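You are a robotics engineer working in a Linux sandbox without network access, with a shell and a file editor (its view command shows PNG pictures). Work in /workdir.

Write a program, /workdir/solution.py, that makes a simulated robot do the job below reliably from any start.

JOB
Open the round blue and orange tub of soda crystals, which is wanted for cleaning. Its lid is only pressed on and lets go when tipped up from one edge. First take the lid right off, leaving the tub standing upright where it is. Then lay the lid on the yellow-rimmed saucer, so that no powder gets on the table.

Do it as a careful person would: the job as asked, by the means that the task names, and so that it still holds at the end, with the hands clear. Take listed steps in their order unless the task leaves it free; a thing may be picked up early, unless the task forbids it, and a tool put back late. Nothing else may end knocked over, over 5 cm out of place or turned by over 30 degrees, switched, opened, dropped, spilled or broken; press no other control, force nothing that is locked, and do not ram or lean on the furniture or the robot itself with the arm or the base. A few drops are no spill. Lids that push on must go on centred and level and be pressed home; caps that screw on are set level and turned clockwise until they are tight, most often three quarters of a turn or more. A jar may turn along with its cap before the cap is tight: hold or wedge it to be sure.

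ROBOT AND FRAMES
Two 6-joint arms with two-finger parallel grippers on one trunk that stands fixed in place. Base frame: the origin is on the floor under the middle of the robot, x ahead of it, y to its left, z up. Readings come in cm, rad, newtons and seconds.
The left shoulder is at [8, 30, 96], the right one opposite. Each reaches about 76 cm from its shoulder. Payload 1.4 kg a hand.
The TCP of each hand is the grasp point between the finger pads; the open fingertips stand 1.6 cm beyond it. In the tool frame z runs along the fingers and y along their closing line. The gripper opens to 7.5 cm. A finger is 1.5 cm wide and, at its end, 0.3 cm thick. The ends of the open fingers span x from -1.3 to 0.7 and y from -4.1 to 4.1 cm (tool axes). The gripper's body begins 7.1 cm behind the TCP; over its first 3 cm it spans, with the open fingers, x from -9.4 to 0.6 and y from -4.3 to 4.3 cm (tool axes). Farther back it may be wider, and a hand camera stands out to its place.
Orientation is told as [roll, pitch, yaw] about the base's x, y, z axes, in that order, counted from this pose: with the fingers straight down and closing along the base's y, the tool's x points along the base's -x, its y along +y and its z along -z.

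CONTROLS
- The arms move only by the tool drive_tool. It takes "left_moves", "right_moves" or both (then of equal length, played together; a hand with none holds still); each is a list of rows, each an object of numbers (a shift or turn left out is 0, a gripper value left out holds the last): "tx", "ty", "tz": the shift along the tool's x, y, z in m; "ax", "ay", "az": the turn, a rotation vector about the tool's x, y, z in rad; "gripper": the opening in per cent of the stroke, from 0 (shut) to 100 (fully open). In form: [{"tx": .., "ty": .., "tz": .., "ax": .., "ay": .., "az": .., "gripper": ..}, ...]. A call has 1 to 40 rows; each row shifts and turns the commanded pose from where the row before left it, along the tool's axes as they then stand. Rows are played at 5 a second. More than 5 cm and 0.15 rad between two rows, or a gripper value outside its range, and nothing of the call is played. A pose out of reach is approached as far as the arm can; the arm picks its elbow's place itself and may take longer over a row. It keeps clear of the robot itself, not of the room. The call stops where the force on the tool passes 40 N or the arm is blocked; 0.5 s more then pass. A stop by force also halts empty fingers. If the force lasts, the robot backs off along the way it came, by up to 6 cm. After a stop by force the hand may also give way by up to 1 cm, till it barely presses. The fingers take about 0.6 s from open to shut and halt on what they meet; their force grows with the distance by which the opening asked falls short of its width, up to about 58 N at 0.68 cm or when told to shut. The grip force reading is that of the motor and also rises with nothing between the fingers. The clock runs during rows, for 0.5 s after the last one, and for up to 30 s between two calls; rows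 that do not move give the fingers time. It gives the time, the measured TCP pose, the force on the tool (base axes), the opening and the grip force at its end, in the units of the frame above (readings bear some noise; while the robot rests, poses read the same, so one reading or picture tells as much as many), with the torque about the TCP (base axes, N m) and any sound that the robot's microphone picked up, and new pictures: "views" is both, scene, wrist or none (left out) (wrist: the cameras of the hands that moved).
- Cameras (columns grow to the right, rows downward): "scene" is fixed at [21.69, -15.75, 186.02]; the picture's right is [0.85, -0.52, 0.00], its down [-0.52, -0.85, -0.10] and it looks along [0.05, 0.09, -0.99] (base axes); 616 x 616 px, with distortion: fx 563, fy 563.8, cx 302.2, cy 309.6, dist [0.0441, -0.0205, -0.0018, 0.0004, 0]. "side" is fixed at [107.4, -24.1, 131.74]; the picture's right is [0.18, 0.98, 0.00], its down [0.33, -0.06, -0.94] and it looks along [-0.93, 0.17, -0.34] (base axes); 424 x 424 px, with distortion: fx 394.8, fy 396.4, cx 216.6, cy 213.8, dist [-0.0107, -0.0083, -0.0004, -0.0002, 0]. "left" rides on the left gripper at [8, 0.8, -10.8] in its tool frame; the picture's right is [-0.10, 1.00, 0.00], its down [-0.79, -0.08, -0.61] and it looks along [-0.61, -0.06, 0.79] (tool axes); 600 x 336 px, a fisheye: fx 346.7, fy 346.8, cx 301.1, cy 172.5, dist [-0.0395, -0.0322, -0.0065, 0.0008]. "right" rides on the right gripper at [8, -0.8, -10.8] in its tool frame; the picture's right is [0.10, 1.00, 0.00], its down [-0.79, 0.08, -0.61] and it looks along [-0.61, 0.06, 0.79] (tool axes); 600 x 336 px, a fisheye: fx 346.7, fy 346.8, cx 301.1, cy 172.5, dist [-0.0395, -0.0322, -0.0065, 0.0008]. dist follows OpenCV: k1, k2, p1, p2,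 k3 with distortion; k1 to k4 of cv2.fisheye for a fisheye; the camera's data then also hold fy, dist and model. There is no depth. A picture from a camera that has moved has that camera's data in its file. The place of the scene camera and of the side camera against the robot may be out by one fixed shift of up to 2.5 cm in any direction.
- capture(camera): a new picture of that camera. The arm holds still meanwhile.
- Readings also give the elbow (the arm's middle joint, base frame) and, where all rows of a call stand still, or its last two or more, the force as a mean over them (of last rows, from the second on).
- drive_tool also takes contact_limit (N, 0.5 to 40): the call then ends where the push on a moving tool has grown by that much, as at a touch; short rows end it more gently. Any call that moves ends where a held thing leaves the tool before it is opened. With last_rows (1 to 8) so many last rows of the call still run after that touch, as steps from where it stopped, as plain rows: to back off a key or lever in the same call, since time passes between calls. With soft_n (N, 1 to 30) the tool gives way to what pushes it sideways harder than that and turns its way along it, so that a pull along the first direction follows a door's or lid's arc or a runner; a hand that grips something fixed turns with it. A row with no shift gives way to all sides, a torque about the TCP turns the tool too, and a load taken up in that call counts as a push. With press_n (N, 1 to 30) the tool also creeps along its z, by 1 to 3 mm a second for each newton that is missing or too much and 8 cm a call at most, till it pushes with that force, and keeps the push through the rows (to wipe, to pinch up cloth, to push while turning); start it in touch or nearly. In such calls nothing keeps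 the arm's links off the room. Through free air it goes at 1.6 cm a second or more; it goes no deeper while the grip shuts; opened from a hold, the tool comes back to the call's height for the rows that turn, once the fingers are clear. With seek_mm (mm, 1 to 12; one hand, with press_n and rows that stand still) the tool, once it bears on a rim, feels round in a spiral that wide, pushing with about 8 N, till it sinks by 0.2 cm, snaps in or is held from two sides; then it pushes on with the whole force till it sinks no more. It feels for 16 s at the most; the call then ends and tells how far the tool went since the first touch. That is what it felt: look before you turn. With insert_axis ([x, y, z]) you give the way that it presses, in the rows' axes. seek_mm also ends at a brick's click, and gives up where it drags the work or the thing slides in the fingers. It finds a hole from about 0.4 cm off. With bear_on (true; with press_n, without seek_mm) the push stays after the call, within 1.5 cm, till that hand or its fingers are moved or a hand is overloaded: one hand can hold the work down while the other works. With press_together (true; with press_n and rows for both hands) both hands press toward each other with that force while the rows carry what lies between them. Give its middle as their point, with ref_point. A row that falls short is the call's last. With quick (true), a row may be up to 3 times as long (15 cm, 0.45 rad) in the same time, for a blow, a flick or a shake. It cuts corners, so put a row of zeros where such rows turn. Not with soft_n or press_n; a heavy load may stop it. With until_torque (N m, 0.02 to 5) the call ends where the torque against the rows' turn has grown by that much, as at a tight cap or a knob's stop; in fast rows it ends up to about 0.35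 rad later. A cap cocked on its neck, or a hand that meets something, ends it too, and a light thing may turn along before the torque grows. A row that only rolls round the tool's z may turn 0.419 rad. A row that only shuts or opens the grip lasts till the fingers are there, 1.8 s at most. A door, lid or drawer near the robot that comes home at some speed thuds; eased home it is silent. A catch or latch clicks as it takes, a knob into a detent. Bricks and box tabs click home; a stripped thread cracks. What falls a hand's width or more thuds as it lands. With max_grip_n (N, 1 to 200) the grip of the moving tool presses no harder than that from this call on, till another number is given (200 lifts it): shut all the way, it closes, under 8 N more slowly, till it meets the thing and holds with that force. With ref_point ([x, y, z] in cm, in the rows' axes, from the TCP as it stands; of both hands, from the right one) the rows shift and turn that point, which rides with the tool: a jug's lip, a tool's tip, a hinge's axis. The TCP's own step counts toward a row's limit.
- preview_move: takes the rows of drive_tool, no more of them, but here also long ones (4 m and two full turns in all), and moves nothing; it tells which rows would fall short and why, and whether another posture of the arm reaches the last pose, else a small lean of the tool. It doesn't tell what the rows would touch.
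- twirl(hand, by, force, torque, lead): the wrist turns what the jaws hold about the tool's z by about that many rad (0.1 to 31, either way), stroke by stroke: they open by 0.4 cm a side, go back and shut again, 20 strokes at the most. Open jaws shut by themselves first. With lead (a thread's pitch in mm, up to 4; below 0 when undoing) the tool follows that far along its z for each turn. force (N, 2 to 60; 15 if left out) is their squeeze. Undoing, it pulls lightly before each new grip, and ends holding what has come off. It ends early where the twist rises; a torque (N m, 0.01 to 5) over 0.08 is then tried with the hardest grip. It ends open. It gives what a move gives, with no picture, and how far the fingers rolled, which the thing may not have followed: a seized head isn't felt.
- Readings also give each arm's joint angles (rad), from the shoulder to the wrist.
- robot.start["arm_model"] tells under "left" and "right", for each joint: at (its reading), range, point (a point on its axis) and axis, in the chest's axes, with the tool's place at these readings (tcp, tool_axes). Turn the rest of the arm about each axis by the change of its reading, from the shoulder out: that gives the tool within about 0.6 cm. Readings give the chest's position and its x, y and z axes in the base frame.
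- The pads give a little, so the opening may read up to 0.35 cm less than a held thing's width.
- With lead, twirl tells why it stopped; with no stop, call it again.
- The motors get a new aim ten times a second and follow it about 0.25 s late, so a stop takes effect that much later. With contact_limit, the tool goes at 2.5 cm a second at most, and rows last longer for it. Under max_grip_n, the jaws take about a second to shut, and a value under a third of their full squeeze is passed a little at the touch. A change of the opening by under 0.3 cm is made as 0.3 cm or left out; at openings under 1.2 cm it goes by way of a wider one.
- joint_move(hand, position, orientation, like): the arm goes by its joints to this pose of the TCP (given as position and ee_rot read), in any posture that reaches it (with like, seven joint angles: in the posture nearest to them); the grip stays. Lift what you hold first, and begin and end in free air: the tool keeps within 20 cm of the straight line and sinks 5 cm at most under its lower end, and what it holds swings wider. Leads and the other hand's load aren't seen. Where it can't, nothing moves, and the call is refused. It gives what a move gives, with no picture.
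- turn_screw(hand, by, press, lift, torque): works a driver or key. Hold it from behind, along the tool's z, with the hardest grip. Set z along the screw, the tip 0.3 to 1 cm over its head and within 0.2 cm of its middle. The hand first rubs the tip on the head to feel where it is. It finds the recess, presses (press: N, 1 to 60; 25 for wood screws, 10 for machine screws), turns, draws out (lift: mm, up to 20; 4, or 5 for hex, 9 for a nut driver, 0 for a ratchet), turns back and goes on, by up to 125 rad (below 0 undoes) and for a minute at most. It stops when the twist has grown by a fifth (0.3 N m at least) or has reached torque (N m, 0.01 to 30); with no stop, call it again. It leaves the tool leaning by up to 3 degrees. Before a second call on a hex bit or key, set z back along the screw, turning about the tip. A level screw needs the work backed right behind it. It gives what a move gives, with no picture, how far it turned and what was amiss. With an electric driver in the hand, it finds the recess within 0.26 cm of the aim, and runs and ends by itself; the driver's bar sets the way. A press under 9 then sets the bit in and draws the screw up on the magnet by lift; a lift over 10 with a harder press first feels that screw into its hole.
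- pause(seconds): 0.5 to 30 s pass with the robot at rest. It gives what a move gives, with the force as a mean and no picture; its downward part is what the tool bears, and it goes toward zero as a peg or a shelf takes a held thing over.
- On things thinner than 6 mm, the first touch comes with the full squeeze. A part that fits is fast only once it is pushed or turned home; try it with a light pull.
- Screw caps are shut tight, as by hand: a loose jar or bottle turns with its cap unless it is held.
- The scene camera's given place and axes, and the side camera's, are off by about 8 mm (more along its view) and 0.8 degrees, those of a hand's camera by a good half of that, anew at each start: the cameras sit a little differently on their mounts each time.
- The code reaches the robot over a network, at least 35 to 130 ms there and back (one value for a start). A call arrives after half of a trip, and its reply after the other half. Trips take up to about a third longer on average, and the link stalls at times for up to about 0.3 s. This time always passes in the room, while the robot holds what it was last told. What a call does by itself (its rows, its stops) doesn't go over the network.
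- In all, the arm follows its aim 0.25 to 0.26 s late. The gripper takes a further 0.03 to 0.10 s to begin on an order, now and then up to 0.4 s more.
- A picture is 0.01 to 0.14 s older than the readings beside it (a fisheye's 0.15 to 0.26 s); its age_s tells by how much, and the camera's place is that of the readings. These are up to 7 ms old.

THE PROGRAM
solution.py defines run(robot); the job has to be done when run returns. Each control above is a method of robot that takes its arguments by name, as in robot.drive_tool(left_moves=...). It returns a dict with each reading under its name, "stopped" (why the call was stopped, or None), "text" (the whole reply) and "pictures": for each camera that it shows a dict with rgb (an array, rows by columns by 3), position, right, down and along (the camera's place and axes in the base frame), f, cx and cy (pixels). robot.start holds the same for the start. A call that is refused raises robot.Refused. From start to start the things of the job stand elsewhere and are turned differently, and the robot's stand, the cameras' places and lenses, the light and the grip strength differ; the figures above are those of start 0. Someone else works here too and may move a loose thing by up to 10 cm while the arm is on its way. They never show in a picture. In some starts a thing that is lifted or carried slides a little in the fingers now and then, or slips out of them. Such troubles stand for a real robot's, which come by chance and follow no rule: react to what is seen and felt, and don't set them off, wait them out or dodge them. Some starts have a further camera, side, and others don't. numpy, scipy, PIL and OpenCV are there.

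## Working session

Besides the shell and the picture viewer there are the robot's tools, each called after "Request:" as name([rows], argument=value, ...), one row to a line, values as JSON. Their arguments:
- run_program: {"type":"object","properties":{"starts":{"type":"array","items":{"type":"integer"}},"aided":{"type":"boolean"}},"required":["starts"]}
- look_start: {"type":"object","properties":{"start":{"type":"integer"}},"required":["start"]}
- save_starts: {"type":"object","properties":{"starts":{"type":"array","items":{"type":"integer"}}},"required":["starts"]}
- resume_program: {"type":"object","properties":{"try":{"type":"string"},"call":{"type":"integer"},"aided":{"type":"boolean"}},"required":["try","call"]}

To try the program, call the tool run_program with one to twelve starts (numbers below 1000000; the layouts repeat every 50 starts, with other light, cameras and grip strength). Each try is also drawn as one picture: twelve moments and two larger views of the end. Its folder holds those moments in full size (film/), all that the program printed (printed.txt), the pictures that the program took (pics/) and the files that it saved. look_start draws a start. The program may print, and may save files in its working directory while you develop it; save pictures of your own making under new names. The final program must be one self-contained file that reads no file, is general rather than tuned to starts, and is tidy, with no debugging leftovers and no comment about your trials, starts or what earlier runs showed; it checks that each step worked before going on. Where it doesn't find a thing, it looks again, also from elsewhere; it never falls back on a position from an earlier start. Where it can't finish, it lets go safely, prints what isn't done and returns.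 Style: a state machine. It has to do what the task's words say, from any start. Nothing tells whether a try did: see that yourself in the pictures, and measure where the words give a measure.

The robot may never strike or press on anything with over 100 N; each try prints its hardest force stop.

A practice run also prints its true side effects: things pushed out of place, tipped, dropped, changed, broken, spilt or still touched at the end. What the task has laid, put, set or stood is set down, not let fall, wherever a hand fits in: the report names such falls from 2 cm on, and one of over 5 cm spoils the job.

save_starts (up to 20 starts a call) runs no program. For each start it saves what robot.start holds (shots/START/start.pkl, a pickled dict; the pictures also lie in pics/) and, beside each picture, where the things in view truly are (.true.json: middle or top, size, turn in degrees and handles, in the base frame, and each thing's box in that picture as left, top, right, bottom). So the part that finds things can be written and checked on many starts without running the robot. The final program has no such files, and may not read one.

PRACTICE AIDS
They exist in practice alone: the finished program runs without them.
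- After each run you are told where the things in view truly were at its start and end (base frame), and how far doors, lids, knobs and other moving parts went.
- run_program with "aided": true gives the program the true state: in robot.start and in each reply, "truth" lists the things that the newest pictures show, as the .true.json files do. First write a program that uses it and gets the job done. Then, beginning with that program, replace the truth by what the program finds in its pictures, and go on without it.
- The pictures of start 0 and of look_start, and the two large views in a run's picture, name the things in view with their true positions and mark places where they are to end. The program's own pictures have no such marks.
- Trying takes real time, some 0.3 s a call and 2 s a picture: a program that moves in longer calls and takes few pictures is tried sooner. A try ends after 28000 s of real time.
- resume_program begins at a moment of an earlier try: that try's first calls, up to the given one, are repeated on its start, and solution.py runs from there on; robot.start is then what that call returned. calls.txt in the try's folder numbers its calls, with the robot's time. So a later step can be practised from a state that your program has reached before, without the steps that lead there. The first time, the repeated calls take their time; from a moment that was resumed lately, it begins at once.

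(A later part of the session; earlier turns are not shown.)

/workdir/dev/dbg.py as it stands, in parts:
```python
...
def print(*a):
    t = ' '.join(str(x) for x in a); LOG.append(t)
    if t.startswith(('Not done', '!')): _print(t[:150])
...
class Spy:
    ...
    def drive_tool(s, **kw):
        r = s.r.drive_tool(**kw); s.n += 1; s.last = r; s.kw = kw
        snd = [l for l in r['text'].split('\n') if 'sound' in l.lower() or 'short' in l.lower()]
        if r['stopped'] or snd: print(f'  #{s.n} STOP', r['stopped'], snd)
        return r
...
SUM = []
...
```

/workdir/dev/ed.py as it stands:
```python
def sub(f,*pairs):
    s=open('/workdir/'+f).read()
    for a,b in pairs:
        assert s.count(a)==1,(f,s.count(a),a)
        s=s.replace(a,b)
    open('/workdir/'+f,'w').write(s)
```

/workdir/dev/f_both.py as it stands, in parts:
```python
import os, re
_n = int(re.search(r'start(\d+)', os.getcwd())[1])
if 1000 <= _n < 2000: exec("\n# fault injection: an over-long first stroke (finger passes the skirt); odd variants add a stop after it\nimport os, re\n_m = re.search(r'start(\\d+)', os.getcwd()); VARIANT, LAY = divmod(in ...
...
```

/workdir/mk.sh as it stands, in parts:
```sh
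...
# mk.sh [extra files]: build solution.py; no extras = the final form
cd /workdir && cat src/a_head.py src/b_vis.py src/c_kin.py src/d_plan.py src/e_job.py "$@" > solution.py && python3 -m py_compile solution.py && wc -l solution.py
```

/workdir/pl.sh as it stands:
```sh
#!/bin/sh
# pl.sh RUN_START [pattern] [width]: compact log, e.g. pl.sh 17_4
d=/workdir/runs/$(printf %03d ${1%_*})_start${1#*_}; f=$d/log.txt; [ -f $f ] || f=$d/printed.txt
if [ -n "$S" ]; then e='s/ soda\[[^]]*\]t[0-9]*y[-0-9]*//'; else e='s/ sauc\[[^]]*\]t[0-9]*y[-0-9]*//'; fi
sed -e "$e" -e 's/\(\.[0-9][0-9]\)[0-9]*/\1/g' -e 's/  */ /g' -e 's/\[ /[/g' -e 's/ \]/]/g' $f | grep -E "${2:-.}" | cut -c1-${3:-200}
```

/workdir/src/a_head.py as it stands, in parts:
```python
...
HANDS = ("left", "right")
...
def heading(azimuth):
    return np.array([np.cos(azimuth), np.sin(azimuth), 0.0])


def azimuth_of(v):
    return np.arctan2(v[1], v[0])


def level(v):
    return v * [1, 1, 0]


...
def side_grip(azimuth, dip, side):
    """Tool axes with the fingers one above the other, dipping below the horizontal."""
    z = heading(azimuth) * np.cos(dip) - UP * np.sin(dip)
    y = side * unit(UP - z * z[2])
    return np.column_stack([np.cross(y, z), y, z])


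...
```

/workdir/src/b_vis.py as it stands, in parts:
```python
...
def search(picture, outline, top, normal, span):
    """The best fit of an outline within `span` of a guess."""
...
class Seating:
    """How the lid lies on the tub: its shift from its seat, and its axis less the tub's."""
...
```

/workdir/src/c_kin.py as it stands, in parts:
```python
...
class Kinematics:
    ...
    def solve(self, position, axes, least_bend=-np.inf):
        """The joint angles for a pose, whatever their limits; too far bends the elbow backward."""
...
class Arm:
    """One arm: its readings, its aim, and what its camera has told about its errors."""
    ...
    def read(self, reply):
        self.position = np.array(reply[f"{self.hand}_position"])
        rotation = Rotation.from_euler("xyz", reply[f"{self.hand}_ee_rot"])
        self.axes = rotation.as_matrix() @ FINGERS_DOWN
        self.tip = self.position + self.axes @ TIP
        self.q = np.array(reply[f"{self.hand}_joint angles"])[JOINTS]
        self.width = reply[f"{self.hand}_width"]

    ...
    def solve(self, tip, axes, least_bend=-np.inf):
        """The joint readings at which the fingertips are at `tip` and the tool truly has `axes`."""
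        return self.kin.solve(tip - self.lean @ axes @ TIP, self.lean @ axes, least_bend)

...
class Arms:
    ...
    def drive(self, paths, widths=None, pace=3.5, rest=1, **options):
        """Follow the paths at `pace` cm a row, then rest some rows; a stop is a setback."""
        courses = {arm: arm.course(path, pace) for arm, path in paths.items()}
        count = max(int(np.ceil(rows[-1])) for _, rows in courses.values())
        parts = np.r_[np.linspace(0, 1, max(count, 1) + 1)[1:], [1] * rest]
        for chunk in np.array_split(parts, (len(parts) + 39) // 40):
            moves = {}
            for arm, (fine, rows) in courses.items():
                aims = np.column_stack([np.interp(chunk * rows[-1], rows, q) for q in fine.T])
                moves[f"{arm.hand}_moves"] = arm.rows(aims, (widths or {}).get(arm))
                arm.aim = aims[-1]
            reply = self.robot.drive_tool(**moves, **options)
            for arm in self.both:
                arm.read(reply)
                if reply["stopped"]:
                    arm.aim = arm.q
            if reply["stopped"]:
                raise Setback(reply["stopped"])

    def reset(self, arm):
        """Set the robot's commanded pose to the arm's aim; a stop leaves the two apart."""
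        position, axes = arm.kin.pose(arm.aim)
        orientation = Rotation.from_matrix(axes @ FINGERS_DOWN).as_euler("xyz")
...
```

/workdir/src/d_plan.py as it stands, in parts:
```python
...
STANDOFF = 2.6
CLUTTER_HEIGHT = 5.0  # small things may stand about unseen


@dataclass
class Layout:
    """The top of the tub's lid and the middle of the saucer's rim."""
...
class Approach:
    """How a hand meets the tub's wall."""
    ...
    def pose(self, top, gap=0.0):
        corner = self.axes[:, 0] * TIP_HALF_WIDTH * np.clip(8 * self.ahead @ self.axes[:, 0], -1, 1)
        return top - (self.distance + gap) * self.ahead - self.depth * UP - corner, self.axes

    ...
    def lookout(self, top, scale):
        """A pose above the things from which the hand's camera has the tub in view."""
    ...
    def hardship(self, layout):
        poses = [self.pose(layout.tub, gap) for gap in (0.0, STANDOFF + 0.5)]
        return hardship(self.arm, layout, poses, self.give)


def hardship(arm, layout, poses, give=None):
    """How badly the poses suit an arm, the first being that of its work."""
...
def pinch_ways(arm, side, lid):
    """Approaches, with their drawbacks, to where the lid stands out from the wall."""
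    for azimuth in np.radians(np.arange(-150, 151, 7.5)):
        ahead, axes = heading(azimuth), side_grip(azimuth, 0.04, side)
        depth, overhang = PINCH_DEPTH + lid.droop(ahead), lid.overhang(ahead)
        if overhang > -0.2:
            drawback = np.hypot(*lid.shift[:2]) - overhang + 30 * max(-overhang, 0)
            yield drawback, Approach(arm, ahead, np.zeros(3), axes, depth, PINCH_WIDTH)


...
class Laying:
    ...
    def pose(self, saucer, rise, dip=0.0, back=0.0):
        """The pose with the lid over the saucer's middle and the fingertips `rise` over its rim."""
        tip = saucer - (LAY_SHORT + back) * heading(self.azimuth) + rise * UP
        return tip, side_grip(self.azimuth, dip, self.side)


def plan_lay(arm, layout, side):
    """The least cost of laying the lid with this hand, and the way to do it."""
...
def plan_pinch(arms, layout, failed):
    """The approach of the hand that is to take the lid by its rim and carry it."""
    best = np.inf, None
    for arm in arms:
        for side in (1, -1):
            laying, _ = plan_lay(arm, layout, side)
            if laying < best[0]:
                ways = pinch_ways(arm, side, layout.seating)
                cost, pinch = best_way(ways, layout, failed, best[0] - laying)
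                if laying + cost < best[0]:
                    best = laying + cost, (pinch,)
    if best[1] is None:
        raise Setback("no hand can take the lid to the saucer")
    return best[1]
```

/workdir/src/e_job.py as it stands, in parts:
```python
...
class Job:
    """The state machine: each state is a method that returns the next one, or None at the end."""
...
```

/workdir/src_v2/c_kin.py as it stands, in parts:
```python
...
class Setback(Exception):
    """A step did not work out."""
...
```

```bash
cd /workdir && ./pl.sh 61_804 '#(13[6-9]|14[0-9]|15[0-6]|25[6-9]|26[0-9]|27[0-4]) ' 200
```

```text
 #136 STOP None ["right hand out of reach, approached as far as the arm can: row 1 (row 1: the arm would meet the robot's body; short by 1.0 cm and 0.10 rad)"]
 #136 t258 | r [26.09 -28.09 89.25] e[-10.08 2.3 -6.05] w3.03 F[0 0 1] m0.30 soda[36.7,-20.6,94.0]t0y153 lid[36.7,-21.4,99.6]t6y152
 #137 STOP None ["right hand out of reach, approached as far as the arm can: row 1 (row 1: the arm would meet the robot's body; short by 1.0 cm and 0.10 rad)"]
 #137 t259 | r [26.09 -28.09 89.25] e[-10.08 2.3 -6.05] w3.03 F[1 1 0] m0.30 soda[36.7,-20.6,94.0]t0y153 lid[36.7,-21.4,99.6]t6y152
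 #138 cap right soda[36.7,-20.6,94.0]t0y153 lid[36.7,-21.4,99.6]t6y152
 #139 STOP None ["right hand out of reach, approached as far as the arm can: row 1 (row 1: the arm would meet the robot's body; short by 1.0 cm and 0.10 rad)"]
 #139 t260 | r [26.09 -28.09 89.24] e[-10.08 2.28 -6.] w3.03 F[1 0 1] m0.30 soda[36.7,-20.6,94.0]t0y153 lid[36.7,-21.4,99.6]t6y152
 #140 STOP None ["right hand out of reach, approached as far as the arm can: row 1 (row 1: the arm would meet the robot's body; short by 1.0 cm and 0.10 rad)"]
 #140 t261 | r [26.09 -28.09 89.24] e[-10.08 2.29 -6.01] w3.03 F[1 0 0] m0.30 soda[36.7,-20.6,94.0]t0y153 lid[36.7,-21.4,99.6]t6y152
 #141 STOP None ["right hand out of reach, approached as far as the arm can: row 1 (row 1: the arm would meet the robot's body; short by 1.0 cm and 0.10 rad)"]
 #141 t262 | r [26.09 -28.09 89.24] e[-10.08 2.29 -6.01] w3.03 F[1 0 1] m0.30 soda[36.7,-20.6,94.0]t0y153 lid[36.7,-21.4,99.6]t6y152
 #142 STOP None ["right hand out of reach, approached as far as the arm can: row 1 (row 1: the arm would meet the robot's body; short by 1.0 cm and 0.10 rad)"]
 #142 t263 | r [26.08 -28.09 89.24] e[-10.09 2.29 -6.01] w3.03 F[0 -1 1] m0.30 soda[36.7,-20.6,94.0]t0y153 lid[36.7,-21.4,99.6]t6y152
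 #143 STOP None ["right hand out of reach, approached as far as the arm can: row 1 (row 1: the arm would meet the robot's body; short by 1.0 cm and 0.10 rad)"]
 #143 t264 | r [26.08 -28.09 89.24] e[-10.41 1.35 -6.39] w3.03 F[1 0 1] m0.30 soda[36.7,-20.6,94.0]t0y153 lid[36.7,-21.4,99.6]t6y152
 #144 STOP None ["right hand out of reach, approached as far as the arm can: row 1 (row 1: the arm would meet the robot's body; short by 1.0 cm and 0.10 rad)"]
 #144 t264 | r [26.08 -28.09 89.24] e[-10.39 1.35 -6.41] w3.03 F[1 0 0] m0.30 soda[36.7,-20.6,94.0]t0y153 lid[36.7,-21.4,99.6]t6y152
 #145 STOP None ["right hand out of reach, approached as far as the arm can: row 1 (row 1: the arm would meet the robot's body; short by 1.0 cm and 0.10 rad)"]
 #145 t265 | r [26.08 -28.09 89.24] e[-10.39 1.35 -6.41] w3.03 F[1 1 1] m0.30 soda[36.7,-20.6,94.0]t0y153 lid[36.7,-21.4,99.6]t6y152
 #146 STOP None ["right hand out of reach, approached as far as the arm can: row 1 (row 1: the arm would meet the robot's body; short by 1.0 cm and 0.10 rad)"]
 #146 t266 | r [26.08 -28.09 89.24] e[-10.39 1.35 -6.41] w3.03 F[0 0 1] m0.30 soda[36.7,-20.6,94.0]t0y153 lid[36.7,-21.4,99.6]t6y152
 #147 STOP None ["right hand out of reach, approached as far as the arm can: row 1 (row 1: the arm would meet the robot's body; short by 0.4 cm and 0.03 rad)"]
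 #148 t274 | r [32.76 -24.94 96.35] e[-4.06 1.89 -0.74] w3.03 F[-3 0 1] m0.07 soda[36.8,-20.5,94.0]t0y154 lid[36.8,-21.4,99.6]t6y153
 #149 t276 | r [30.03 -23.95 95.52] e[-3.93 1.87 -1.71] w3.03 F[-1 3 0] m0.09 soda[36.8,-20.5,94.0]t0y154 lid[36.8,-21.4,99.6]t6y153
 #150 t280 | r [30.04 -23.9 95.52] e[-3.9 1.74 -1.68] w3.03 F[-2 1 -1] m0.09 soda[36.8,-20.5,94.0]t0y154 lid[36.8,-21.4,99.6]t6y153
 #151 t283 | r [30.09 -23.9 95.55] e[-3.85 1.69 -1.68] w3.03 F[-1 2 0] m0.09 soda[36.8,-20.5,94.0]t0y154 lid[36.8,-21.4,99.6]t6y153
 #152 t287 | r [30.06 -23.84 95.55] e[-3.86 1.71 -1.68] w3.03 F[-2 0 0] m0.09 soda[36.8,-20.5,94.0]t0y154 lid[36.8,-21.4,99.6]t6y153
 #153 t289 | r [30.15 -23.84 95.49] e[-3.76 1.71 -1.75] w0.00 F[-1 3 0] m0.09 soda[36.8,-20.5,94.0]t0y154 lid[36.8,-21.4,99.6]t6y153
 #154 t290 | r [30.23 -23.93 95.47] e[-3.69 1.62 -1.77] w3.00 F[0 -2 -1] m0.09 soda[36.8,-20.5,94.0]t0y154 lid[36.8,-21.4,99.6]t6y153
 #155 t298 | l [33.85 29.99 107.04] e[0.04 -0.08 0.01] w3.00 F[0 0 0] m0.19 | r [22.93 -41.82 108.49] e[-5.81 4.87 1.17] w3.00 F[2 0 -1] m0.35 soda[36.8,-20.5,94.0]t0y154 lid[36.8,-21.4,99.6]t6y153
 #256 cap right soda[36.9,-20.5,94.0]t0y154 lid[36.9,-21.4,99.6]t6y153
 #257 t521 | r [31.59 -26.18 107.79] e[-4.59 3.69 12.14] w3.00 F[-1 2 -2] m0.12 soda[36.9,-20.5,94.0]t0y154 lid[36.9,-21.4,99.6]t6y153
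 #258 t525 | r [31.63 -26.02 107.59] e[-4.56 3.65 11.93] w3.00 F[-2 2 -2] m0.12 soda[36.9,-20.5,94.0]t0y154 lid[36.9,-21.4,99.6]t6y153
 #259 t529 | r [31.65 -26.17 107.64] e[-4.48 3.62 11.97] w3.00 F[-2 5 -3] m0.12 soda[36.9,-20.5,94.0]t0y154 lid[36.9,-21.4,99.6]t6y153
 #260 t532 | r [31.61 -26.07 107.54] e[-4.57 3.65 11.9] w3.00 F[-2 2 -2] m0.12 soda[36.9,-20.5,94.0]t0y154 lid[36.9,-21.4,99.6]t6y153
 #261 t538 | r [31.89 -24.97 107.39] e[-4.59 3.65 11.35] w3.00 F[-1 -1 0] m0.12 soda[36.9,-20.5,94.0]t0y154 lid[36.9,-21.4,99.6]t6y153
 #262 t543 | r [31.68 -25.02 107.6] e[-4.78 3.9 11.49] w3.00 F[0 1 0] m0.11 soda[36.9,-20.5,94.0]t0y154 lid[36.9,-21.4,99.6]t6y153
 #263 t549 | r [31.78 -25.06 107.55] e[-4.71 3.92 11.52] w3.00 F[0 3 -2] m0.11 soda[36.9,-20.5,94.0]t0y154 lid[36.9,-21.4,99.6]t6y153
 #264 t554 | r [31.78 -25.03 107.6] e[-4.68 3.91 11.5] w3.00 F[0 2 -2] m0.11 soda[36.9,-20.5,94.0]t0y154 lid[36.9,-21.4,99.6]t6y153
 #266 STOP None ['right hand out of reach, approached as far as the arm can: row 15 (row 15: joint 6 at its end (1 is at the shoulder); short by 0.4 cm and 0.03 rad)']
 #266 t564 | r [28.23 -20.73 107.33] e[-8.98 5.78 10.34] w3.00 F[0 3 -1] m0.00 soda[36.9,-20.5,94.0]t0y154 lid[36.9,-21.4,99.6]t6y153
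 #267 STOP None ['right hand out of reach, approached as far as the arm can: row 23 (row 23: joint 2 at its end (1 is at the shoulder); short by 0.6 cm and 0.05 rad)']
 #268 STOP None ['right hand out of reach, approached as far as the arm can: row 1 (row 1: joint 2 at its end (1 is at the shoulder); short by 0.4 cm and 0.03 rad)']
 #268 t570 | r [20.28 -16.34 102.93] e[-8.98 5.22 5.1] w3.00 F[2 -1 1] m0.01 soda[36.9,-20.5,94.0]t0y154 lid[36.9,-21.4,99.6]t6y153
 #269 STOP None ['right hand out of reach, approached as far as the arm can: row 2 (row 2: joint 2 at its end (1 is at the shoulder); short by 0.6 cm and 0.05 rad)']
 #270 STOP None ['right hand out of reach, approached as far as the arm can: row 19 (row 19: joint 6 at its end (1 is at the shoulder); short by 0.5 cm and 0.05 rad)']
 #270 t575 | r [26.66 -19.99 103.78] e[-2.56 1.53 5.52] w3.00 F[0 0 -1] m0.01 soda[36.9,-20.5,94.0]t0y154 lid[36.9,-21.4,99.6]t6y153
 #271 t580 | r [26.2 -19.75 102.97] e[-2.28 1.13 5.07] w3.00 F[-1 1 0] m0.01 soda[36.9,-20.5,94.0]t0y154 lid[36.9,-21.4,99.6]t6y153
 #272 t584 | r [26.14 -19.63 102.93] e[-2.29 1.16 4.98] w3.00 F[0 0 0] m-0.01 soda[36.9,-20.5,94.0]t0y154 lid[36.9,-21.4,99.6]t6y153
 #273 t586 | r [26.17 -19.71 102.9] e[-2.26 1.08 4.95] w0.00 F[0 0 -1] m0.02 soda[36.9,-20.5,94.0]t0y154 lid[36.9,-21.4,99.6]t6y153
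 #274 t588 | r [26.19 -19.7 103.01] e[-2.25 1.09 5.06] w3.00 F[-1 0 0] m0.00 soda[36.9,-20.5,94.0]t0y154 lid[36.9,-21.4,99.6]t6y153
```

View /workdir/runs/061_start804/film.png

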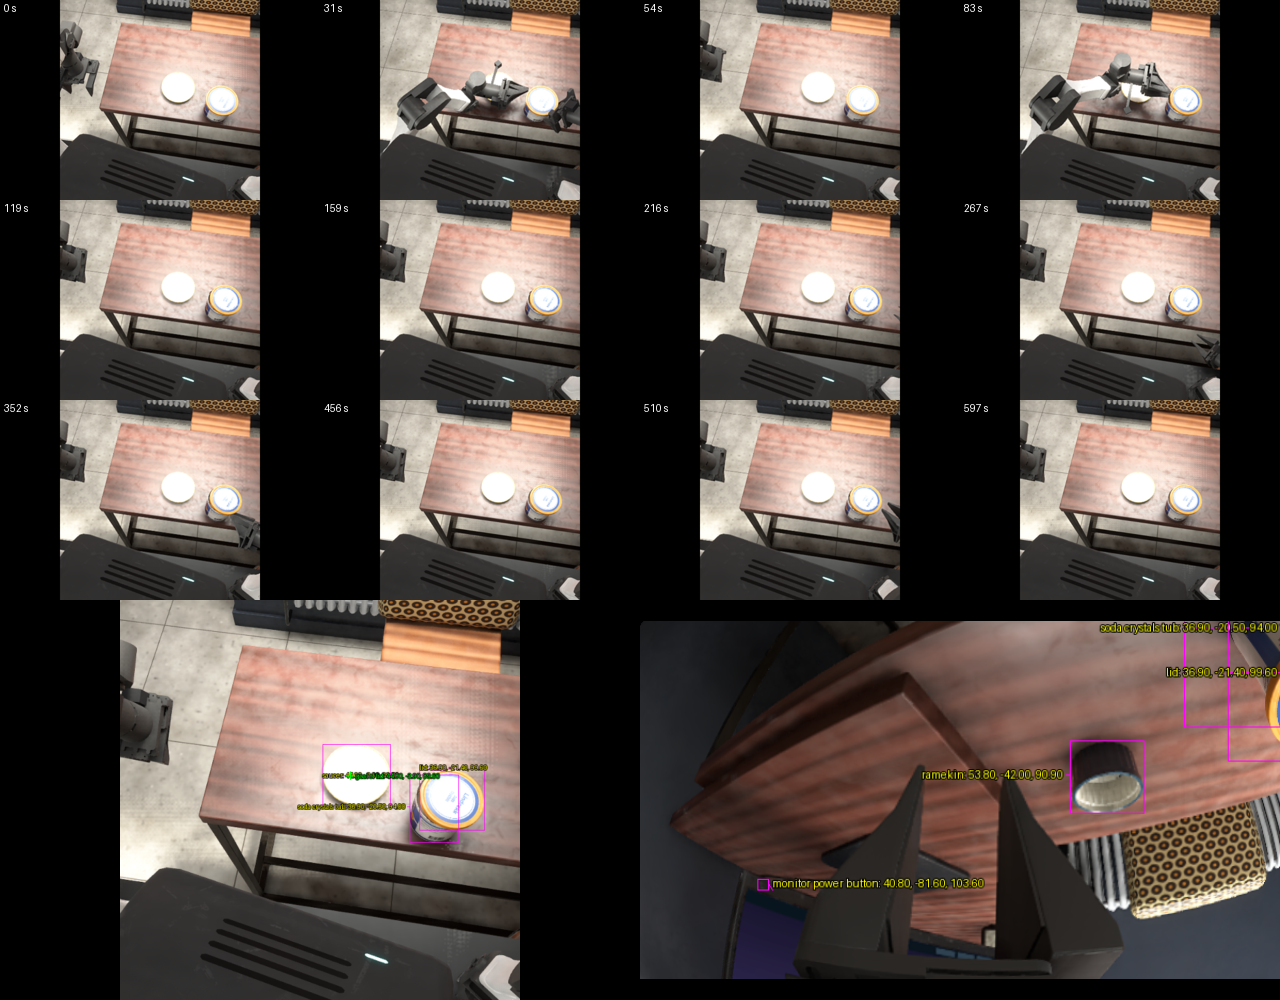

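```bash
cd /workdir && ./pl.sh 61_804 '#(7[6-9]|8[0-9]|9[0-2]) ' 200 | sed 's/soda.*//' | head -30; grep -l "out of reach" runs/0[4-9]*/log.txt | while read f; do echo $f $(grep -c "out of reach" $f) $(grep -m1 -o "row [0-9]*: .*" $f); done
```

```text
 #78 cap scene 
 #79 t127 | r [26.35 -22.94 109.7] e[-0.05 -0.07 0.11] w7.51 F[0 3 1] m0.19 
 #80 cap right 
 #81 t134 | r [29.77 -29.23 109.69] e[-0.1 -0.08 -0.01] w3.00 F[2 1 0] m0.00 
 #82 cap right 
 #83 STOP None ["right hand out of reach, approached as far as the arm can: row 22 (row 22: the arm would meet the robot's body; short by 0.4 cm and 0.10 rad)"]
 #84 STOP None ["right hand out of reach, approached as far as the arm can: row 1 (row 1: the arm would meet the robot's body; short by 0.4 cm and 0.10 rad)"]
 #84 t141 | r [26.71 -24.91 102.09] e[-8.87 4.62 5.81] w3.00 F[1 -2 0] m-0.14 
 #85 cap right 
 #86 cap right 
 #87 STOP None ['right hand out of reach, approached as far as the arm can: row 2 (row 2: joint 4, 5 at its end (1 is at the shoulder); short by 0.8 cm and 0.10 rad)']
 #88 STOP None ['right hand out of reach, approached as far as the arm can: row 2 (row 2: joint 5 at its end (1 is at the shoulder); short by 0.7 cm and 0.01 rad)']
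 #88 t149 | r [27.03 -24.18 103.33] e[-9.21 4.96 6.75] w3.00 F[1 -2 3] m-0.15 
 #89 STOP None ['right hand out of reach, approached as far as the arm can: row 2 (row 2: joint 4, 5 at its end (1 is at the shoulder); short by 0.6 cm and 0.08 rad)']
 #90 STOP None ['right hand out of reach, approached as far as the arm can: row 1 (row 1: joint 5 at its end (1 is at the shoulder); short by 0.7 cm and 0.03 rad)']
 #90 t150 | r [26.67 -23.53 103.83] e[-9.58 5.66 7.23] w3.00 F[0 0 -2] m-0.15 
 #91 STOP None ['right hand out of reach, approached as far as the arm can: row 8 (row 8: joint 6 at its end (1 is at the shoulder); short by 0.3 cm and 0.05 rad)']
 #92 t159 | r [38.93 -35.05 99.1] e[2.75 -5.48 3.47] w3.00 F[0 0 1] m0.36 
runs/043_start2/log.txt 1 row 3: the arm can't take that pose from this posture; short by 0.4 cm and 0.0 rad)"]
runs/052_start304/log.txt 4 row 1: joint 5 at its end (1 is at the shoulder); short by 0.8 cm and 0.017 rad)']
runs/054_start507/log.txt 1 row 1: the arm can't take that pose from this posture; short by 0.0 cm and 0.052 rad)"]
runs/061_start804/log.txt 85 row 22: the arm would meet the robot's body; short by 0.4 cm and 0.105 rad)"]
```

```bash
cd /workdir && ls runs/061_start804 | head -20; grep -n -i "reach" runs/061_start804/calls.txt | head -3 | cut -c1-300; sed -n 82,86p runs/061_start804/calls.txt | cut -c1-250; ./pl.sh 54_507 . 170 | grep -B4 -A3 "out of reach" | sed 's/soda.*//'; ./pl.sh 52_304 . 170 | grep -B3 -A1 "out of reach" | sed 's/soda.*//'
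python3 - <<'E'
import pickle,numpy as np
np.set_printoptions(precision=2,suppress=True,linewidth=170)
J=pickle.load(open('/workdir/runs/061_start804/joints.pkl','rb'))
for j in J:
    if j['n'] in(79,81,84): print(j['n'],j['q0'],j['q'],j['aim']); 
    if j['n']==84: print(j['path'])
s=pickle.load(open('/workdir/shots/4/start.pkl','rb')); print(np.array(s['arm_model']['right']['range']).T)
E
```

```text
calls.txt
film
film.png
fits.pkl
joints.pkl
log.txt
pics
printed.txt
solution.py
82 134.6 s capture
83 140.1 s drive_tool
84 140.9 s drive_tool
85 141.0 s capture
86 145.2 s capture
 stray [0.4 -0.2 0.] true [0.6 -0.2 4.6]
lay
 #69 t107 | l [45.51 11.71 93.56] e[0.16 -0.28 1.21] w0.76 F[-1 0 4] m0.36 
release
 #70 STOP None ["left hand out of reach, approached as far as the arm can: row 1 (row 1: the arm can't take that pose from this posture; short by 0.0 cm and 0.05 rad)"]
 #70 t108 | l [45.53 11.69 93.66] e[0.18 -0.3 1.3] w3.53 F[0 1 0] m0.36 
 #71 t110 | l [45.47 11.83 91.86] e[-0.16 0.03 -0.72] w3.53 F[0 0 -3] m0.58 
 #72 t113 | l [41.24 11.07 92.34] e[0.22 -0.22 -0.55] w3.53 F[3 -3 -1] m0.54 
 fit tub [37.79 -22.02 101.11] d[-2.32 0.33 0.17] n[3.57 -3.72] 74 0.54
 fit tub [36.88 -20.95 101.22] d[-1.85 -1.05 -0.04] n[2.41 -1.16] 57 0.46
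 locate [37.65 -21.9 100.94]
 #84 STOP None ['right hand out of reach, approached as far as the arm can: row 1 (row 1: joint 5 at its end (1 is at the shoulder); short by 0.8 cm and 0.01 rad)']
 #84 t144 | r [33.43 -28.4 99.27] e[0.25 -0.89 -0.57] w3.06 F[3 -4 -1] m-0.14 
--
 #92 t153 | r [33.12 -28.55 99.78] e[0.05 -0.71 -0.09] w3.06 F[-1 3 2] m-0.14 
 #93 t155 | r [32.32 -32.12 94.52] e[0.56 -0.65 0.05] w3.06 F[1 0 1] m-0.05 
survey
 #94 STOP None ['right hand out of reach, approached as far as the arm can: row 5 (row 5: joint 4 at its end (1 is at the shoulder); short by 2.0 cm and 0.10 rad)']
 #94 t157 | l [34. 29.91 106.97] e[0.19 -0.16 -0.04] w7.49 F[1 0 -2] m0.18 | r [31.56 -31.42 101.46] e[2.6 13.48 -6.83] w3.06 F[0 -3 0] m-0.05 
--
 seating [0.36 -2.27 0.5] [1.31 -7.49 -0.69]
 fit tub [37.83 -22.51 99.97] d[0.04 0.32 -0.19] n[1.42 -1.11] 320 0.90
 locate [38.09 -22.72 100.2]
 #144 STOP None ['right hand out of reach, approached as far as the arm can: row 10 (row 10: joint 5 at its end (1 is at the shoulder); short by 1.0 cm and 0.03 rad)']
 #144 t274 | r [32.7 -28.79 99.44] e[-0.55 0.35 0.31] w3.06 F[-1 3 0] m-0.14 
--
 fit tub [37.06 -21.73 100.94] d[-1.88 -0.65 -0.18] n[1.94 -1.71] 63 0.50
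 fit tub [37.81 -22.37 100.83] d[-2.03 0.5 0.08] n[2.03 -2.03] 95 0.66
 locate [37.77 -22.31 100.79]
 #146 STOP None ['right hand out of reach, approached as far as the arm can: row 1 (row 1: joint 5 at its end (1 is at the shoulder); short by 0.8 cm and 0.0 rad)']
 #146 t277 | r [32.95 -28.6 99.91] e[-0.73 -0.4 0.09] w3.06 F[2 -4 0] m-0.14 
79 [-0.63 -0.12  1.52  1.35  1.57 -0.  ] [-0.69 -1.29  2.81  0.13  0.4   1.53] [-0.68 -1.29  2.81  0.13  0.4   1.54]
81 [-0.69 -1.29  2.81  0.13  0.4   1.53] [-0.76 -1.18  2.72  0.32  0.2  -1.83] [-0.75 -1.18  2.72  0.3   0.21 -1.82]
84 [-0.76 -1.18  2.72  0.32  0.2  -1.83] [-0.76 -0.44  2.49  1.24  0.06 -1.1 ] [-0.67  0.43  2.24  1.53  0.3   1.76]
[[-0.77 -1.    2.7   0.42  0.1  -2.09]
 [-0.76 -0.56  2.52  1.13  0.05 -3.05]
 [-0.74 -0.08  2.42  1.78  0.1   2.21]
 [-0.72  0.13  2.38  1.88  0.16  1.92]
 [-0.7   0.29  2.32  1.9   0.23  1.81]
 [-0.67  0.43  2.24  1.87  0.3   1.76]]
[[-2.58 -1.54  0.    0.03 -1.54  0.03 -2.06]
 [ 3.02  2.06  0.    3.05  1.54  3.11  2.06]]
```

```bash
cd /workdir && cat > dev/t96.py <<'E'
exec(open('/workdir/dev/dv.py').read()); exec(open('/workdir/src/d_plan.py').read())
class R: pass
r=R(); r.start=pickle.load(open('/workdir/shots/4/start.pkl','rb'))
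arms=[Arm(r,h) for h in HANDS]
arms[1].offset=np.array([-1.8,1.9,2.0]); arms[0].offset=np.array([-1.7,0,4.])
lay=Layout(np.array([39.02,-23.27,98.16]),np.array([45.73,-5.34,88.96]),Seating())
for a in arms:
  for side in (1,-1):
    print(a.hand,side,'lay %.1f'%plan_lay(a,lay,side)[0],end=' | ')
    for c,w in pinch_ways(a,side,lay.seating):
        h=w.hardship(lay)
        if h<15:
            qs=[a.solve(*w.pose(lay.tub+a.offset,g)) for g in (0,3.1)]; ql=a.solve(*w.lookout(lay.tub+a.offset,1.0))
            line=[a.solve(w.pose(lay.tub+a.offset,3.1)[0]*(1-f)+f*w.lookout(lay.tub+a.offset,1.0)[0],w.axes) for f in (0.3,0.6)]
            print('%.0f:%.1f(%.2f,%.2f,%.2f)'%(np.degrees(azimuth_of(w.ahead)),h,np.sin(qs[1][4]),min(np.sin(q[4]) for q in line),np.sin(ql[4])),end=' ')
    print()
E
python3 dev/t96.py
```

```text
left 1 lay 0.3 | -112:2.4(0.23,0.20,0.37) -105:0.3(0.39,0.36,0.43) -98:0.0(0.55,0.51,0.49) -90:0.0(0.70,0.67,0.65) -82:0.0(0.84,0.81,0.79) -75:0.0(0.94,0.92,0.91) -68:1.3(0.99,0.99,0.98) 
left -1 lay 0.2 | -112:5.2(0.20,0.19,0.42) -105:0.9(0.33,0.32,0.39) -98:0.0(0.46,0.45,0.45) -90:0.0(0.60,0.59,0.59) -82:0.0(0.73,0.73,0.73) -75:0.0(0.85,0.85,0.86) -68:0.0(0.94,0.94,0.95) -60:0.0(0.99,0.99,1.00) -53:0.1(1.00,0.99,0.99) -45:2.1(0.95,0.93,0.92) 
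right 1 lay 6.8 | 
right -1 lay 1.5 | 
```

```bash
cd /workdir && cat > dev/t97.py <<'E'
exec(open('/workdir/dev/dv.py').read()); exec(open('/workdir/src/d_plan.py').read())
import re
class R: pass
r=R(); r.start=pickle.load(open('/workdir/shots/4/start.pkl','rb'))
arms=[Arm(r,h) for h in HANDS]
seen={}
def vec(s): return np.array(s.split(),float)
for f in sorted(glob.glob('/workdir/runs/0[5-6]*/log.txt')):
    lay=int(re.search(r'start(\d+)',f)[1])%50
    for l in open(f):
        m=re.match(r'\s*PLAN \[(.*?)\] \[(.*?)\] (\w+) in (-?\d+) hd \S+ dip \S+ s(\S+) off\[(.*?)\] \[(.*?)\]$',l.rstrip())
        if m and '|' not in l:
            a=arms[HANDS.index(m[3])]; a.offset=vec(m[6]); L=Layout(vec(m[1]),vec(m[2]),Seating()); side=np.sign(float(m[5]))
            key=(f,m[3],m[4],m[5])
            if key in seen: continue
            az=np.radians(float(m[4])); w=Approach(a,heading(az),np.zeros(3),side_grip(az,0.04,side),0.4,3.0)
            seen[key]=h,c=w.hardship(L),plan_lay(a,L,side)[0]
            if h+c>3: print(f.split('/')[-2],m[3],m[4],side,'%.1f %.1f'%(h,c),vec(m[7]))
print(len(seen))
E
python3 dev/t97.py
```

```text
053_start333 right 53 1.0 0.5 2.8 [0. 0. 0.]
061_start804 right 60 1.0 39.8 6.7 [-0.   -1.05  0.38]
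061_start804 right 68 -1.0 66.6 1.6 [-0.   -1.05  0.38]
061_start804 right 60 -1.0 62.2 1.6 [-0.   -1.05  0.38]
061_start833 left -82 1.0 0.0 4.6 [1.2  4.09 0.38]
061_start841 right 45 1.0 0.0 28.0 [ 0.3  -0.52  0.38]
061_start841 right 45 -1.0 0.0 33.3 [ 0.3  -0.52  0.38]
124
```

```bash
cd /workdir && S=1 ./pl.sh 61_841 '^[a-z!]|PLAN|seating|stray|#(9[0-9]|1[01][0-9]) t' 170 | sed -n '/INJECT\|injected/,$p' | sed 's/ lid\[.*//' | head -60; ./pl.sh 61_839 '^[!]|PLAN|seating|locate|fit|cap' 170 | sed -n '/injected/,$p' | head -40
```

```text
! draw: injected slip
recover
survey
sight_lid
 PLAN [63.39 -20.29 96.43] [64.31 19.54 87.23] left in -68 hd -68 dip 2 s1.00 off[-0.76 0.9 1.98] [0. 0. 0.13]
 PLAN [63.39 -20.29 96.43] [64.31 19.54 87.23] left in -68 hd -68 dip 2 s1.00 off[0.37 -1.29 3.33] [0. 0. 0.13]
pinch
 seating [0.3 -0.52 0.38] [2.88 -4.99 0.]
! pinch: the lid lies shifted away from the hand
recover
survey
sight_lid
 PLAN [63.39 -20.29 96.43] [64.31 19.54 87.23] right in 45 hd 45 dip 2 s1.00 off[-1.46 1.59 3.44] [0.3 -0.52 0.38]
 PLAN [63.39 -20.29 96.43] [64.31 19.54 87.23] right in 45 hd 45 dip 2 s-1.00 off[0.41 -0.01 3.66] [0.3 -0.52 0.38]
pinch
 seating [0.3 -0.52 0.38] [2.88 -4.99 0.]
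free
 #90 t151 | r [59.79 -24.33 99.49] e[-0.03 -0.02 -1.4] w0.90 F[-1 0 -2] m0.43
 #91 t152 | r [59.53 -24.16 100.67] e[0.03 -0.01 -1.01] w0.90 F[0 1 -2] m0.42
draw
 #93 t154 | r [59.68 -24.12 102.54] e[-0.08 -0.05 -0.99] w0.90 F[-1 0 -3] m0.43
 #94 t155 | r [57.44 -25.63 102.57] e[0.25 0.08 -0.65] w0.90 F[4 0 -1] m0.39
 #95 t158 | r [57.45 -25.49 99.19] e[0.14 0.01 0.48] w0.88 F[1 0 2] m0.39
 #96 t160 | r [57.45 -25.5 99.14] e[0.14 -0. 0.43] w2.98 F[0 0 2] m0.39
regrip
 #98 t161 | r [57.55 -25.64 98.57] e[0.03 0.07 0.34] w2.98 F[0 0 2] m0.39
 #99 t162 | r [59.24 -23.73 98.54] e[-0.23 -0.01 0.32] w2.98 F[-3 0 1] m0.44
 #100 t164 | r [59.51 -23.77 99.8] e[0.04 -0.05 1.53] w0.76 F[-2 0 2] m0.44
lift
 #101 t168 | r [59.31 -23.71 105.44] e[0.04 -0.02 -1.01] w0.74 F[0 -1 -2] m0.43
carry
 #102 t173 | r [62.76 18.02 107.26] e[-0.1 -0.07 0.48] w0.74 F[-7 -5 0] m0.55
 #103 t175 | r [62.93 18.03 102.34] e[0.01 -0.01 0.77] w0.74 F[-7 -6 2] m0.56
 #105 t176 | r [62.8 16.87 99.38] e[0.08 0.1 0.89] w0.74 F[1 1 2] m0.58
 #107 t178 | r [62.56 16.98 96.75] e[0.09 0.03 0.81] w0.74 F[1 0 2] m0.58
line_up
 #108 t179 | r [62.66 16.83 95.11] e[-0.2 -0.02 -1.72] w0.74 F[-1 0 -2] m0.53
 #109 t180 | r [62.66 17.13 95.73] e[0.02 -0.1 -1.86] w0.74 F[2 2 -2] m0.53
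 stray [-0.6 0.6 0.] true [-0.2 0.9 4.7]
 #111 t182 | r [63.62 16.62 95.89] e[-0.17 0. 0.62] w0.74 F[-4 -4 2] m0.53
 stray [0.2 -0. 0.] true [0.6 0.5 5.]
lay
 #113 t185 | r [63.72 16.88 93.79] e[0.21 0.19 2.09] w0.74 F[0 1 3] m0.53
release
 #114 t186 | r [63.69 16.88 93.32] e[0.18 0.19 1.63] w3.54 F[0 0 2] m0.53
 #115 t188 | r [62.69 16.03 91.83] e[-0. 0.13 0.57] w3.54 F[-4 -3 0] m-0.02
 #116 t191 | r [61.23 13.72 92.6] e[-0.13 0.16 -0.8] w3.52 F[10 9 0] m0.38
check
 #117 t197 | l [33.92 29.99 106.99] e[0.11 -0.04 -0.02] w3.02 F[1 0 1] m0.19 | r [34.26 -29.99 107.06] e[0.45 0.1 0.04] w3.54 F[3 0 2] m0.19
 stray [-0.4 -0.8 0.] true [-0.4 -1.1 1.2]
finish
! var6 Q12+ lid off 1.2 z90.7 t5 n123
! draw: injected slip
 #64 cap scene soda[67.3,-5.6,94.0]t0y-25 lid[65.5,-4.9,99.6]t7y-26
 PLAN [66.94 -6.08 98.21] [42.28 8.02 89.01] right in 0 hd 0 dip 2 s1.00 off[0.34 -0.16 1.9] [0. 0. 0.13]
 #66 cap right soda[67.3,-5.6,94.0]t0y-25 lid[65.5,-4.9,99.6]t7y-26
 fit tub [66.3 -4.88 100.3] d[0.1 -0.11 -0.48] n[-7.21 -0.39] 269 0.78
 fit tub [66.3 -4.87 100.3] d[-1.43 0.7 1.57] n[-7.21 -0.4] 269 0.78
 fit tub [72.7 -7.65 97.91] d[-1.5 0.33 1.37] n[-5.7 -0.78] 123 0.34
 fit tub [66.3 -4.87 100.3] d[2.02 -1.29 -1.39] n[-7.21 -0.39] 269 0.78
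 locate [64.71 -4.96 98.94]
 PLAN [66.94 -6.08 98.21] [42.28 8.02 89.01] right in 38 hd 38 dip 2 s1.00 off[-2.24 1.11 0.72] [0. 0. 0.13]
 #68 cap right soda[67.3,-5.6,94.0]t0y-25 lid[65.5,-4.9,99.6]t7y-26
 fit tub [66.35 -4.81 100.13] d[-1.47 -0.37 0.55] n[-5.73 0.84] 288 0.80
 locate [65.27 -4.65 98.97]
 #70 cap right soda[67.3,-5.6,94.0]t0y-25 lid[65.5,-4.9,99.6]t7y-26
 fit tub [61.63 -5.41 98.92] d[-3.57 -0.77 -0.62] n[1.7 -1.48] 22 0.20
 fit tub [66.96 -5.5 100.75] d[0.2 -0.4 0.11] n[-6.32 -0.23] 106 0.56
 fit tub [66.97 -5.49 100.76] d[2.71 -0.51 0.43] n[-6.32 -0.18] 106 0.56
 fit tub [67.02 -5.51 100.73] d[0.89 -2.71 0.16] n[-5.97 -0.15] 105 0.55
 fit lid [65.65 -5.37 100.41] d[0.44 -0.72 0.87] n[-5.45 1.1] 62 0.82
 fit tub [66.18 -5.08 100.49] d[0.53 0.28 0.08] n[-5.37 1.27] 84 0.45
 fit tub [66.03 -5.13 100.48] d[0.38 0.24 0.06] n[-5.49 1.23] 89 0.49
 fit tub [65.76 -4.98 100.41] d[0.11 0.38 0.] n[-9.06 1.55] 87 0.47
 fit tub [65.36 -4.96 100.35] d[-0.29 0.41 -0.06] n[-8.63 -0.21] 81 0.49
 fit tub [65.98 -4.98 100.47] d[0.33 0.39 0.06] n[-7.37 -1.73] 73 0.41
 fit tub [66.28 -4.99 100.55] d[0.63 0.38 0.14] n[-5.87 -2.38] 77 0.41
 fit tub [68.01 -5.49 100.59] d[2.36 -0.12 0.18] n[-0.75 -1.91] 115 0.60
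 fit tub [65.84 -5.3 100.41] d[0.19 0.06 -0.01] n[-1.79 -0.65] 87 0.46
 fit tub [65.49 -4.99 100.25] d[-0.16 0.37 -0.17] n[-0.43 1.78] 92 0.57
 fit tub [65.65 -4.95 100.4] d[-0. 0.41 -0.02] n[-2.22 3.19] 77 0.49
 fit tub [65.86 -4.98 100.42] d[0.22 0.39 0.01] n[-3.41 4.62] 76 0.42
 fit tub [66.43 -4.98 100.61] d[0.78 0.39 0.19] n[-6.13 4.68] 82 0.45
 fit tub [66.39 -4.98 100.59] d[0.74 0.38 0.18] n[-7.9 4.26] 82 0.45
 fit tub [66.17 -4.96 100.53] d[0.52 0.4 0.11] n[-9. 3.08] 89 0.49
 fit tub [66.31 -5.01 100.52] d[0.66 0.36 0.11] n[-11.08 1.32] 91 0.49
 fit tub [65.73 -5.27 100.39] d[0.08 0.1 -0.02] n[-10.07 -1.67] 77 0.43
 fit tub [64.93 -5.16 100.07] d[-0.72 0.2 -0.34] n[-6.25 -2.91] 71 0.45
 fit tub [65.68 -5.36 100.42] d[0.04 0.01 0.01] n[-5.43 -4.67] 71 0.38
 fit tub [65.88 -5.28 100.44] d[0.23 0.09 0.03] n[-2.46 -3.8] 74 0.40
 fit tub [65.81 -5.26 100.41] d[0.16 0.11 -0.] n[-0.2 -1.58] 97 0.53
 fit tub [64.86 -4.98 100.12] d[-0.79 0.39 -0.29] n[1.75 2.04] 86 0.58
```

```bash
cd /workdir && cat > /tmp/e.py <<'E'
exec(open('/workdir/dev/ed.py').read())
sub('src/d_plan.py',
('''CLUTTER_HEIGHT = 5.0  # small things may stand about unseen
''','''CLUTTER_HEIGHT = 5.0  # small things may stand about unseen
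HOPELESS = 25.0  # the cost of a pinch that is not worth trying
'''),
('''            drawback = np.hypot(*lid.shift[:2]) - overhang + 30 * max(-overhang, 0)
''','''            drawback = 4 * (most - overhang) / max(most, 0.2) + 30 * max(-overhang, 0)
'''),
('''    """Approaches, with their drawbacks, to where the lid stands out from the wall."""
''','''    """Approaches, with their drawbacks, to where the lid stands out from the wall."""
    most = np.linalg.norm(level(lid.shift))
'''),
('''                if laying + cost < best[0]:
                    best = laying + cost, (pinch,)
''','''                if cost < HOPELESS and laying + cost < best[0]:
                    best = laying + cost, (pinch,)
'''))
sub('src/c_kin.py',
('''            reply = self.robot.drive_tool(**moves, **options)
            for arm in self.both:
                arm.read(reply)
                if reply["stopped"]:
                    arm.aim = arm.q
            if reply["stopped"]:
                raise Setback(reply["stopped"])
''','''            reply = self.robot.drive_tool(**moves, **options)
            stop = reply["stopped"]
            if count and not stop and "out of reach" in reply["text"]:
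                stop = "a move has fallen short"
            for arm in self.both:
                arm.read(reply)
                if stop:
                    arm.aim = arm.q
            if stop:
                raise Setback(stop)
'''))
E
python3 /tmp/e.py && awk 'length>100{print FILENAME": "FNR}' src/*.py; ./pl.sh 43_2 . 200 | grep -B3 -A3 "out of reach" | sed 's/soda.*//'
```

```text
 #259 t335 | l [67.7 -19.28 99.39] e[0.25 0.16 -1.] w1.33 F[-3 4 -1] m0.02 | r [68.8 -26.36 96.38] e[-0.17 -0.01 0.17] w7.51 F[-9 2 -1] m0.17 
 #260 t338 | l [67.85 -14.06 100.02] e[0.02 -0.57 -0.75] w1.33 F[9 -7 -1] m0.52 | r [65.49 -31.01 96.16] e[-0.06 0.33 -0.85] w7.47 F[2 0 -1] m0.25 
survey
 #261 STOP None ["right hand out of reach, approached as far as the arm can: row 3 (row 3: the arm can't take that pose from this posture; short by 0.4 cm and 0.0 rad)"]
 #261 t339 | l [67.74 -13.95 109.89] e[33.68 -42.61 1.42] w1.33 F[-4 2 -4] m0.25 | r [65.22 -30.92 103.83] e[31.33 -2.31 -4.18] w7.47 F[-7 2 -1] m-0.02 
 #264 cap scene 
 discs [(array([72. , -25.5]), 6.25, 1.32, 68), (array([60.5, 0.5]), 6.88, 1.29, 4)]
```

```bash
cd /workdir && cat > /tmp/e.py <<'E'
exec(open('/workdir/dev/ed.py').read())
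sub('src/c_kin.py',
('''            stop = reply["stopped"]
            if count and not stop and "out of reach" in reply["text"]:
                stop = "a move has fallen short"
            for arm in self.both:
                arm.read(reply)
                if stop:
                    arm.aim = arm.q
            if stop:
                raise Setback(stop)
''','''            for arm in self.both:
                arm.read(reply)
                if reply["stopped"]:
                    arm.aim = arm.q
            if reply["stopped"]:
                raise Setback(reply["stopped"])
            if count > 1 and "out of reach" in reply["text"]:  # the later rows are left out
                for arm in paths:
                    arm.aim = arm.q
                    self.reset(arm)
                raise Setback("a move has fallen short")
'''))
E
python3 /tmp/e.py && awk 'length>100{print FILENAME": "FNR}' src/*.py
cat >> dev/f_both.py <<'E'
elif _n >= 100000:
    # a descent that runs into the robot's own body: tests the fall-short path
    HOPELESS = 1e3; _c = []; _pw = pinch_ways; SUM.append('short')
    def pinch_ways(arm, side, lid):
        if any('short' in s or 'reach' in s for s in JOB[0].setbacks): return _pw(arm, side, lid)
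        return [(c, w) for c, w in _pw(arm, side, lid) if arm.hand == 'right' and side < 0 and abs(azimuth_of(w.ahead) - 1.18) < 0.05]
    JOB = []; _ji = Job.__init__
    def _init(s, r): _ji(s, r); JOB.append(s)
    Job.__init__ = _init
E
./mk.sh dev/dbg.py dev/f_both.py
```

```text
1607 solution.py
```

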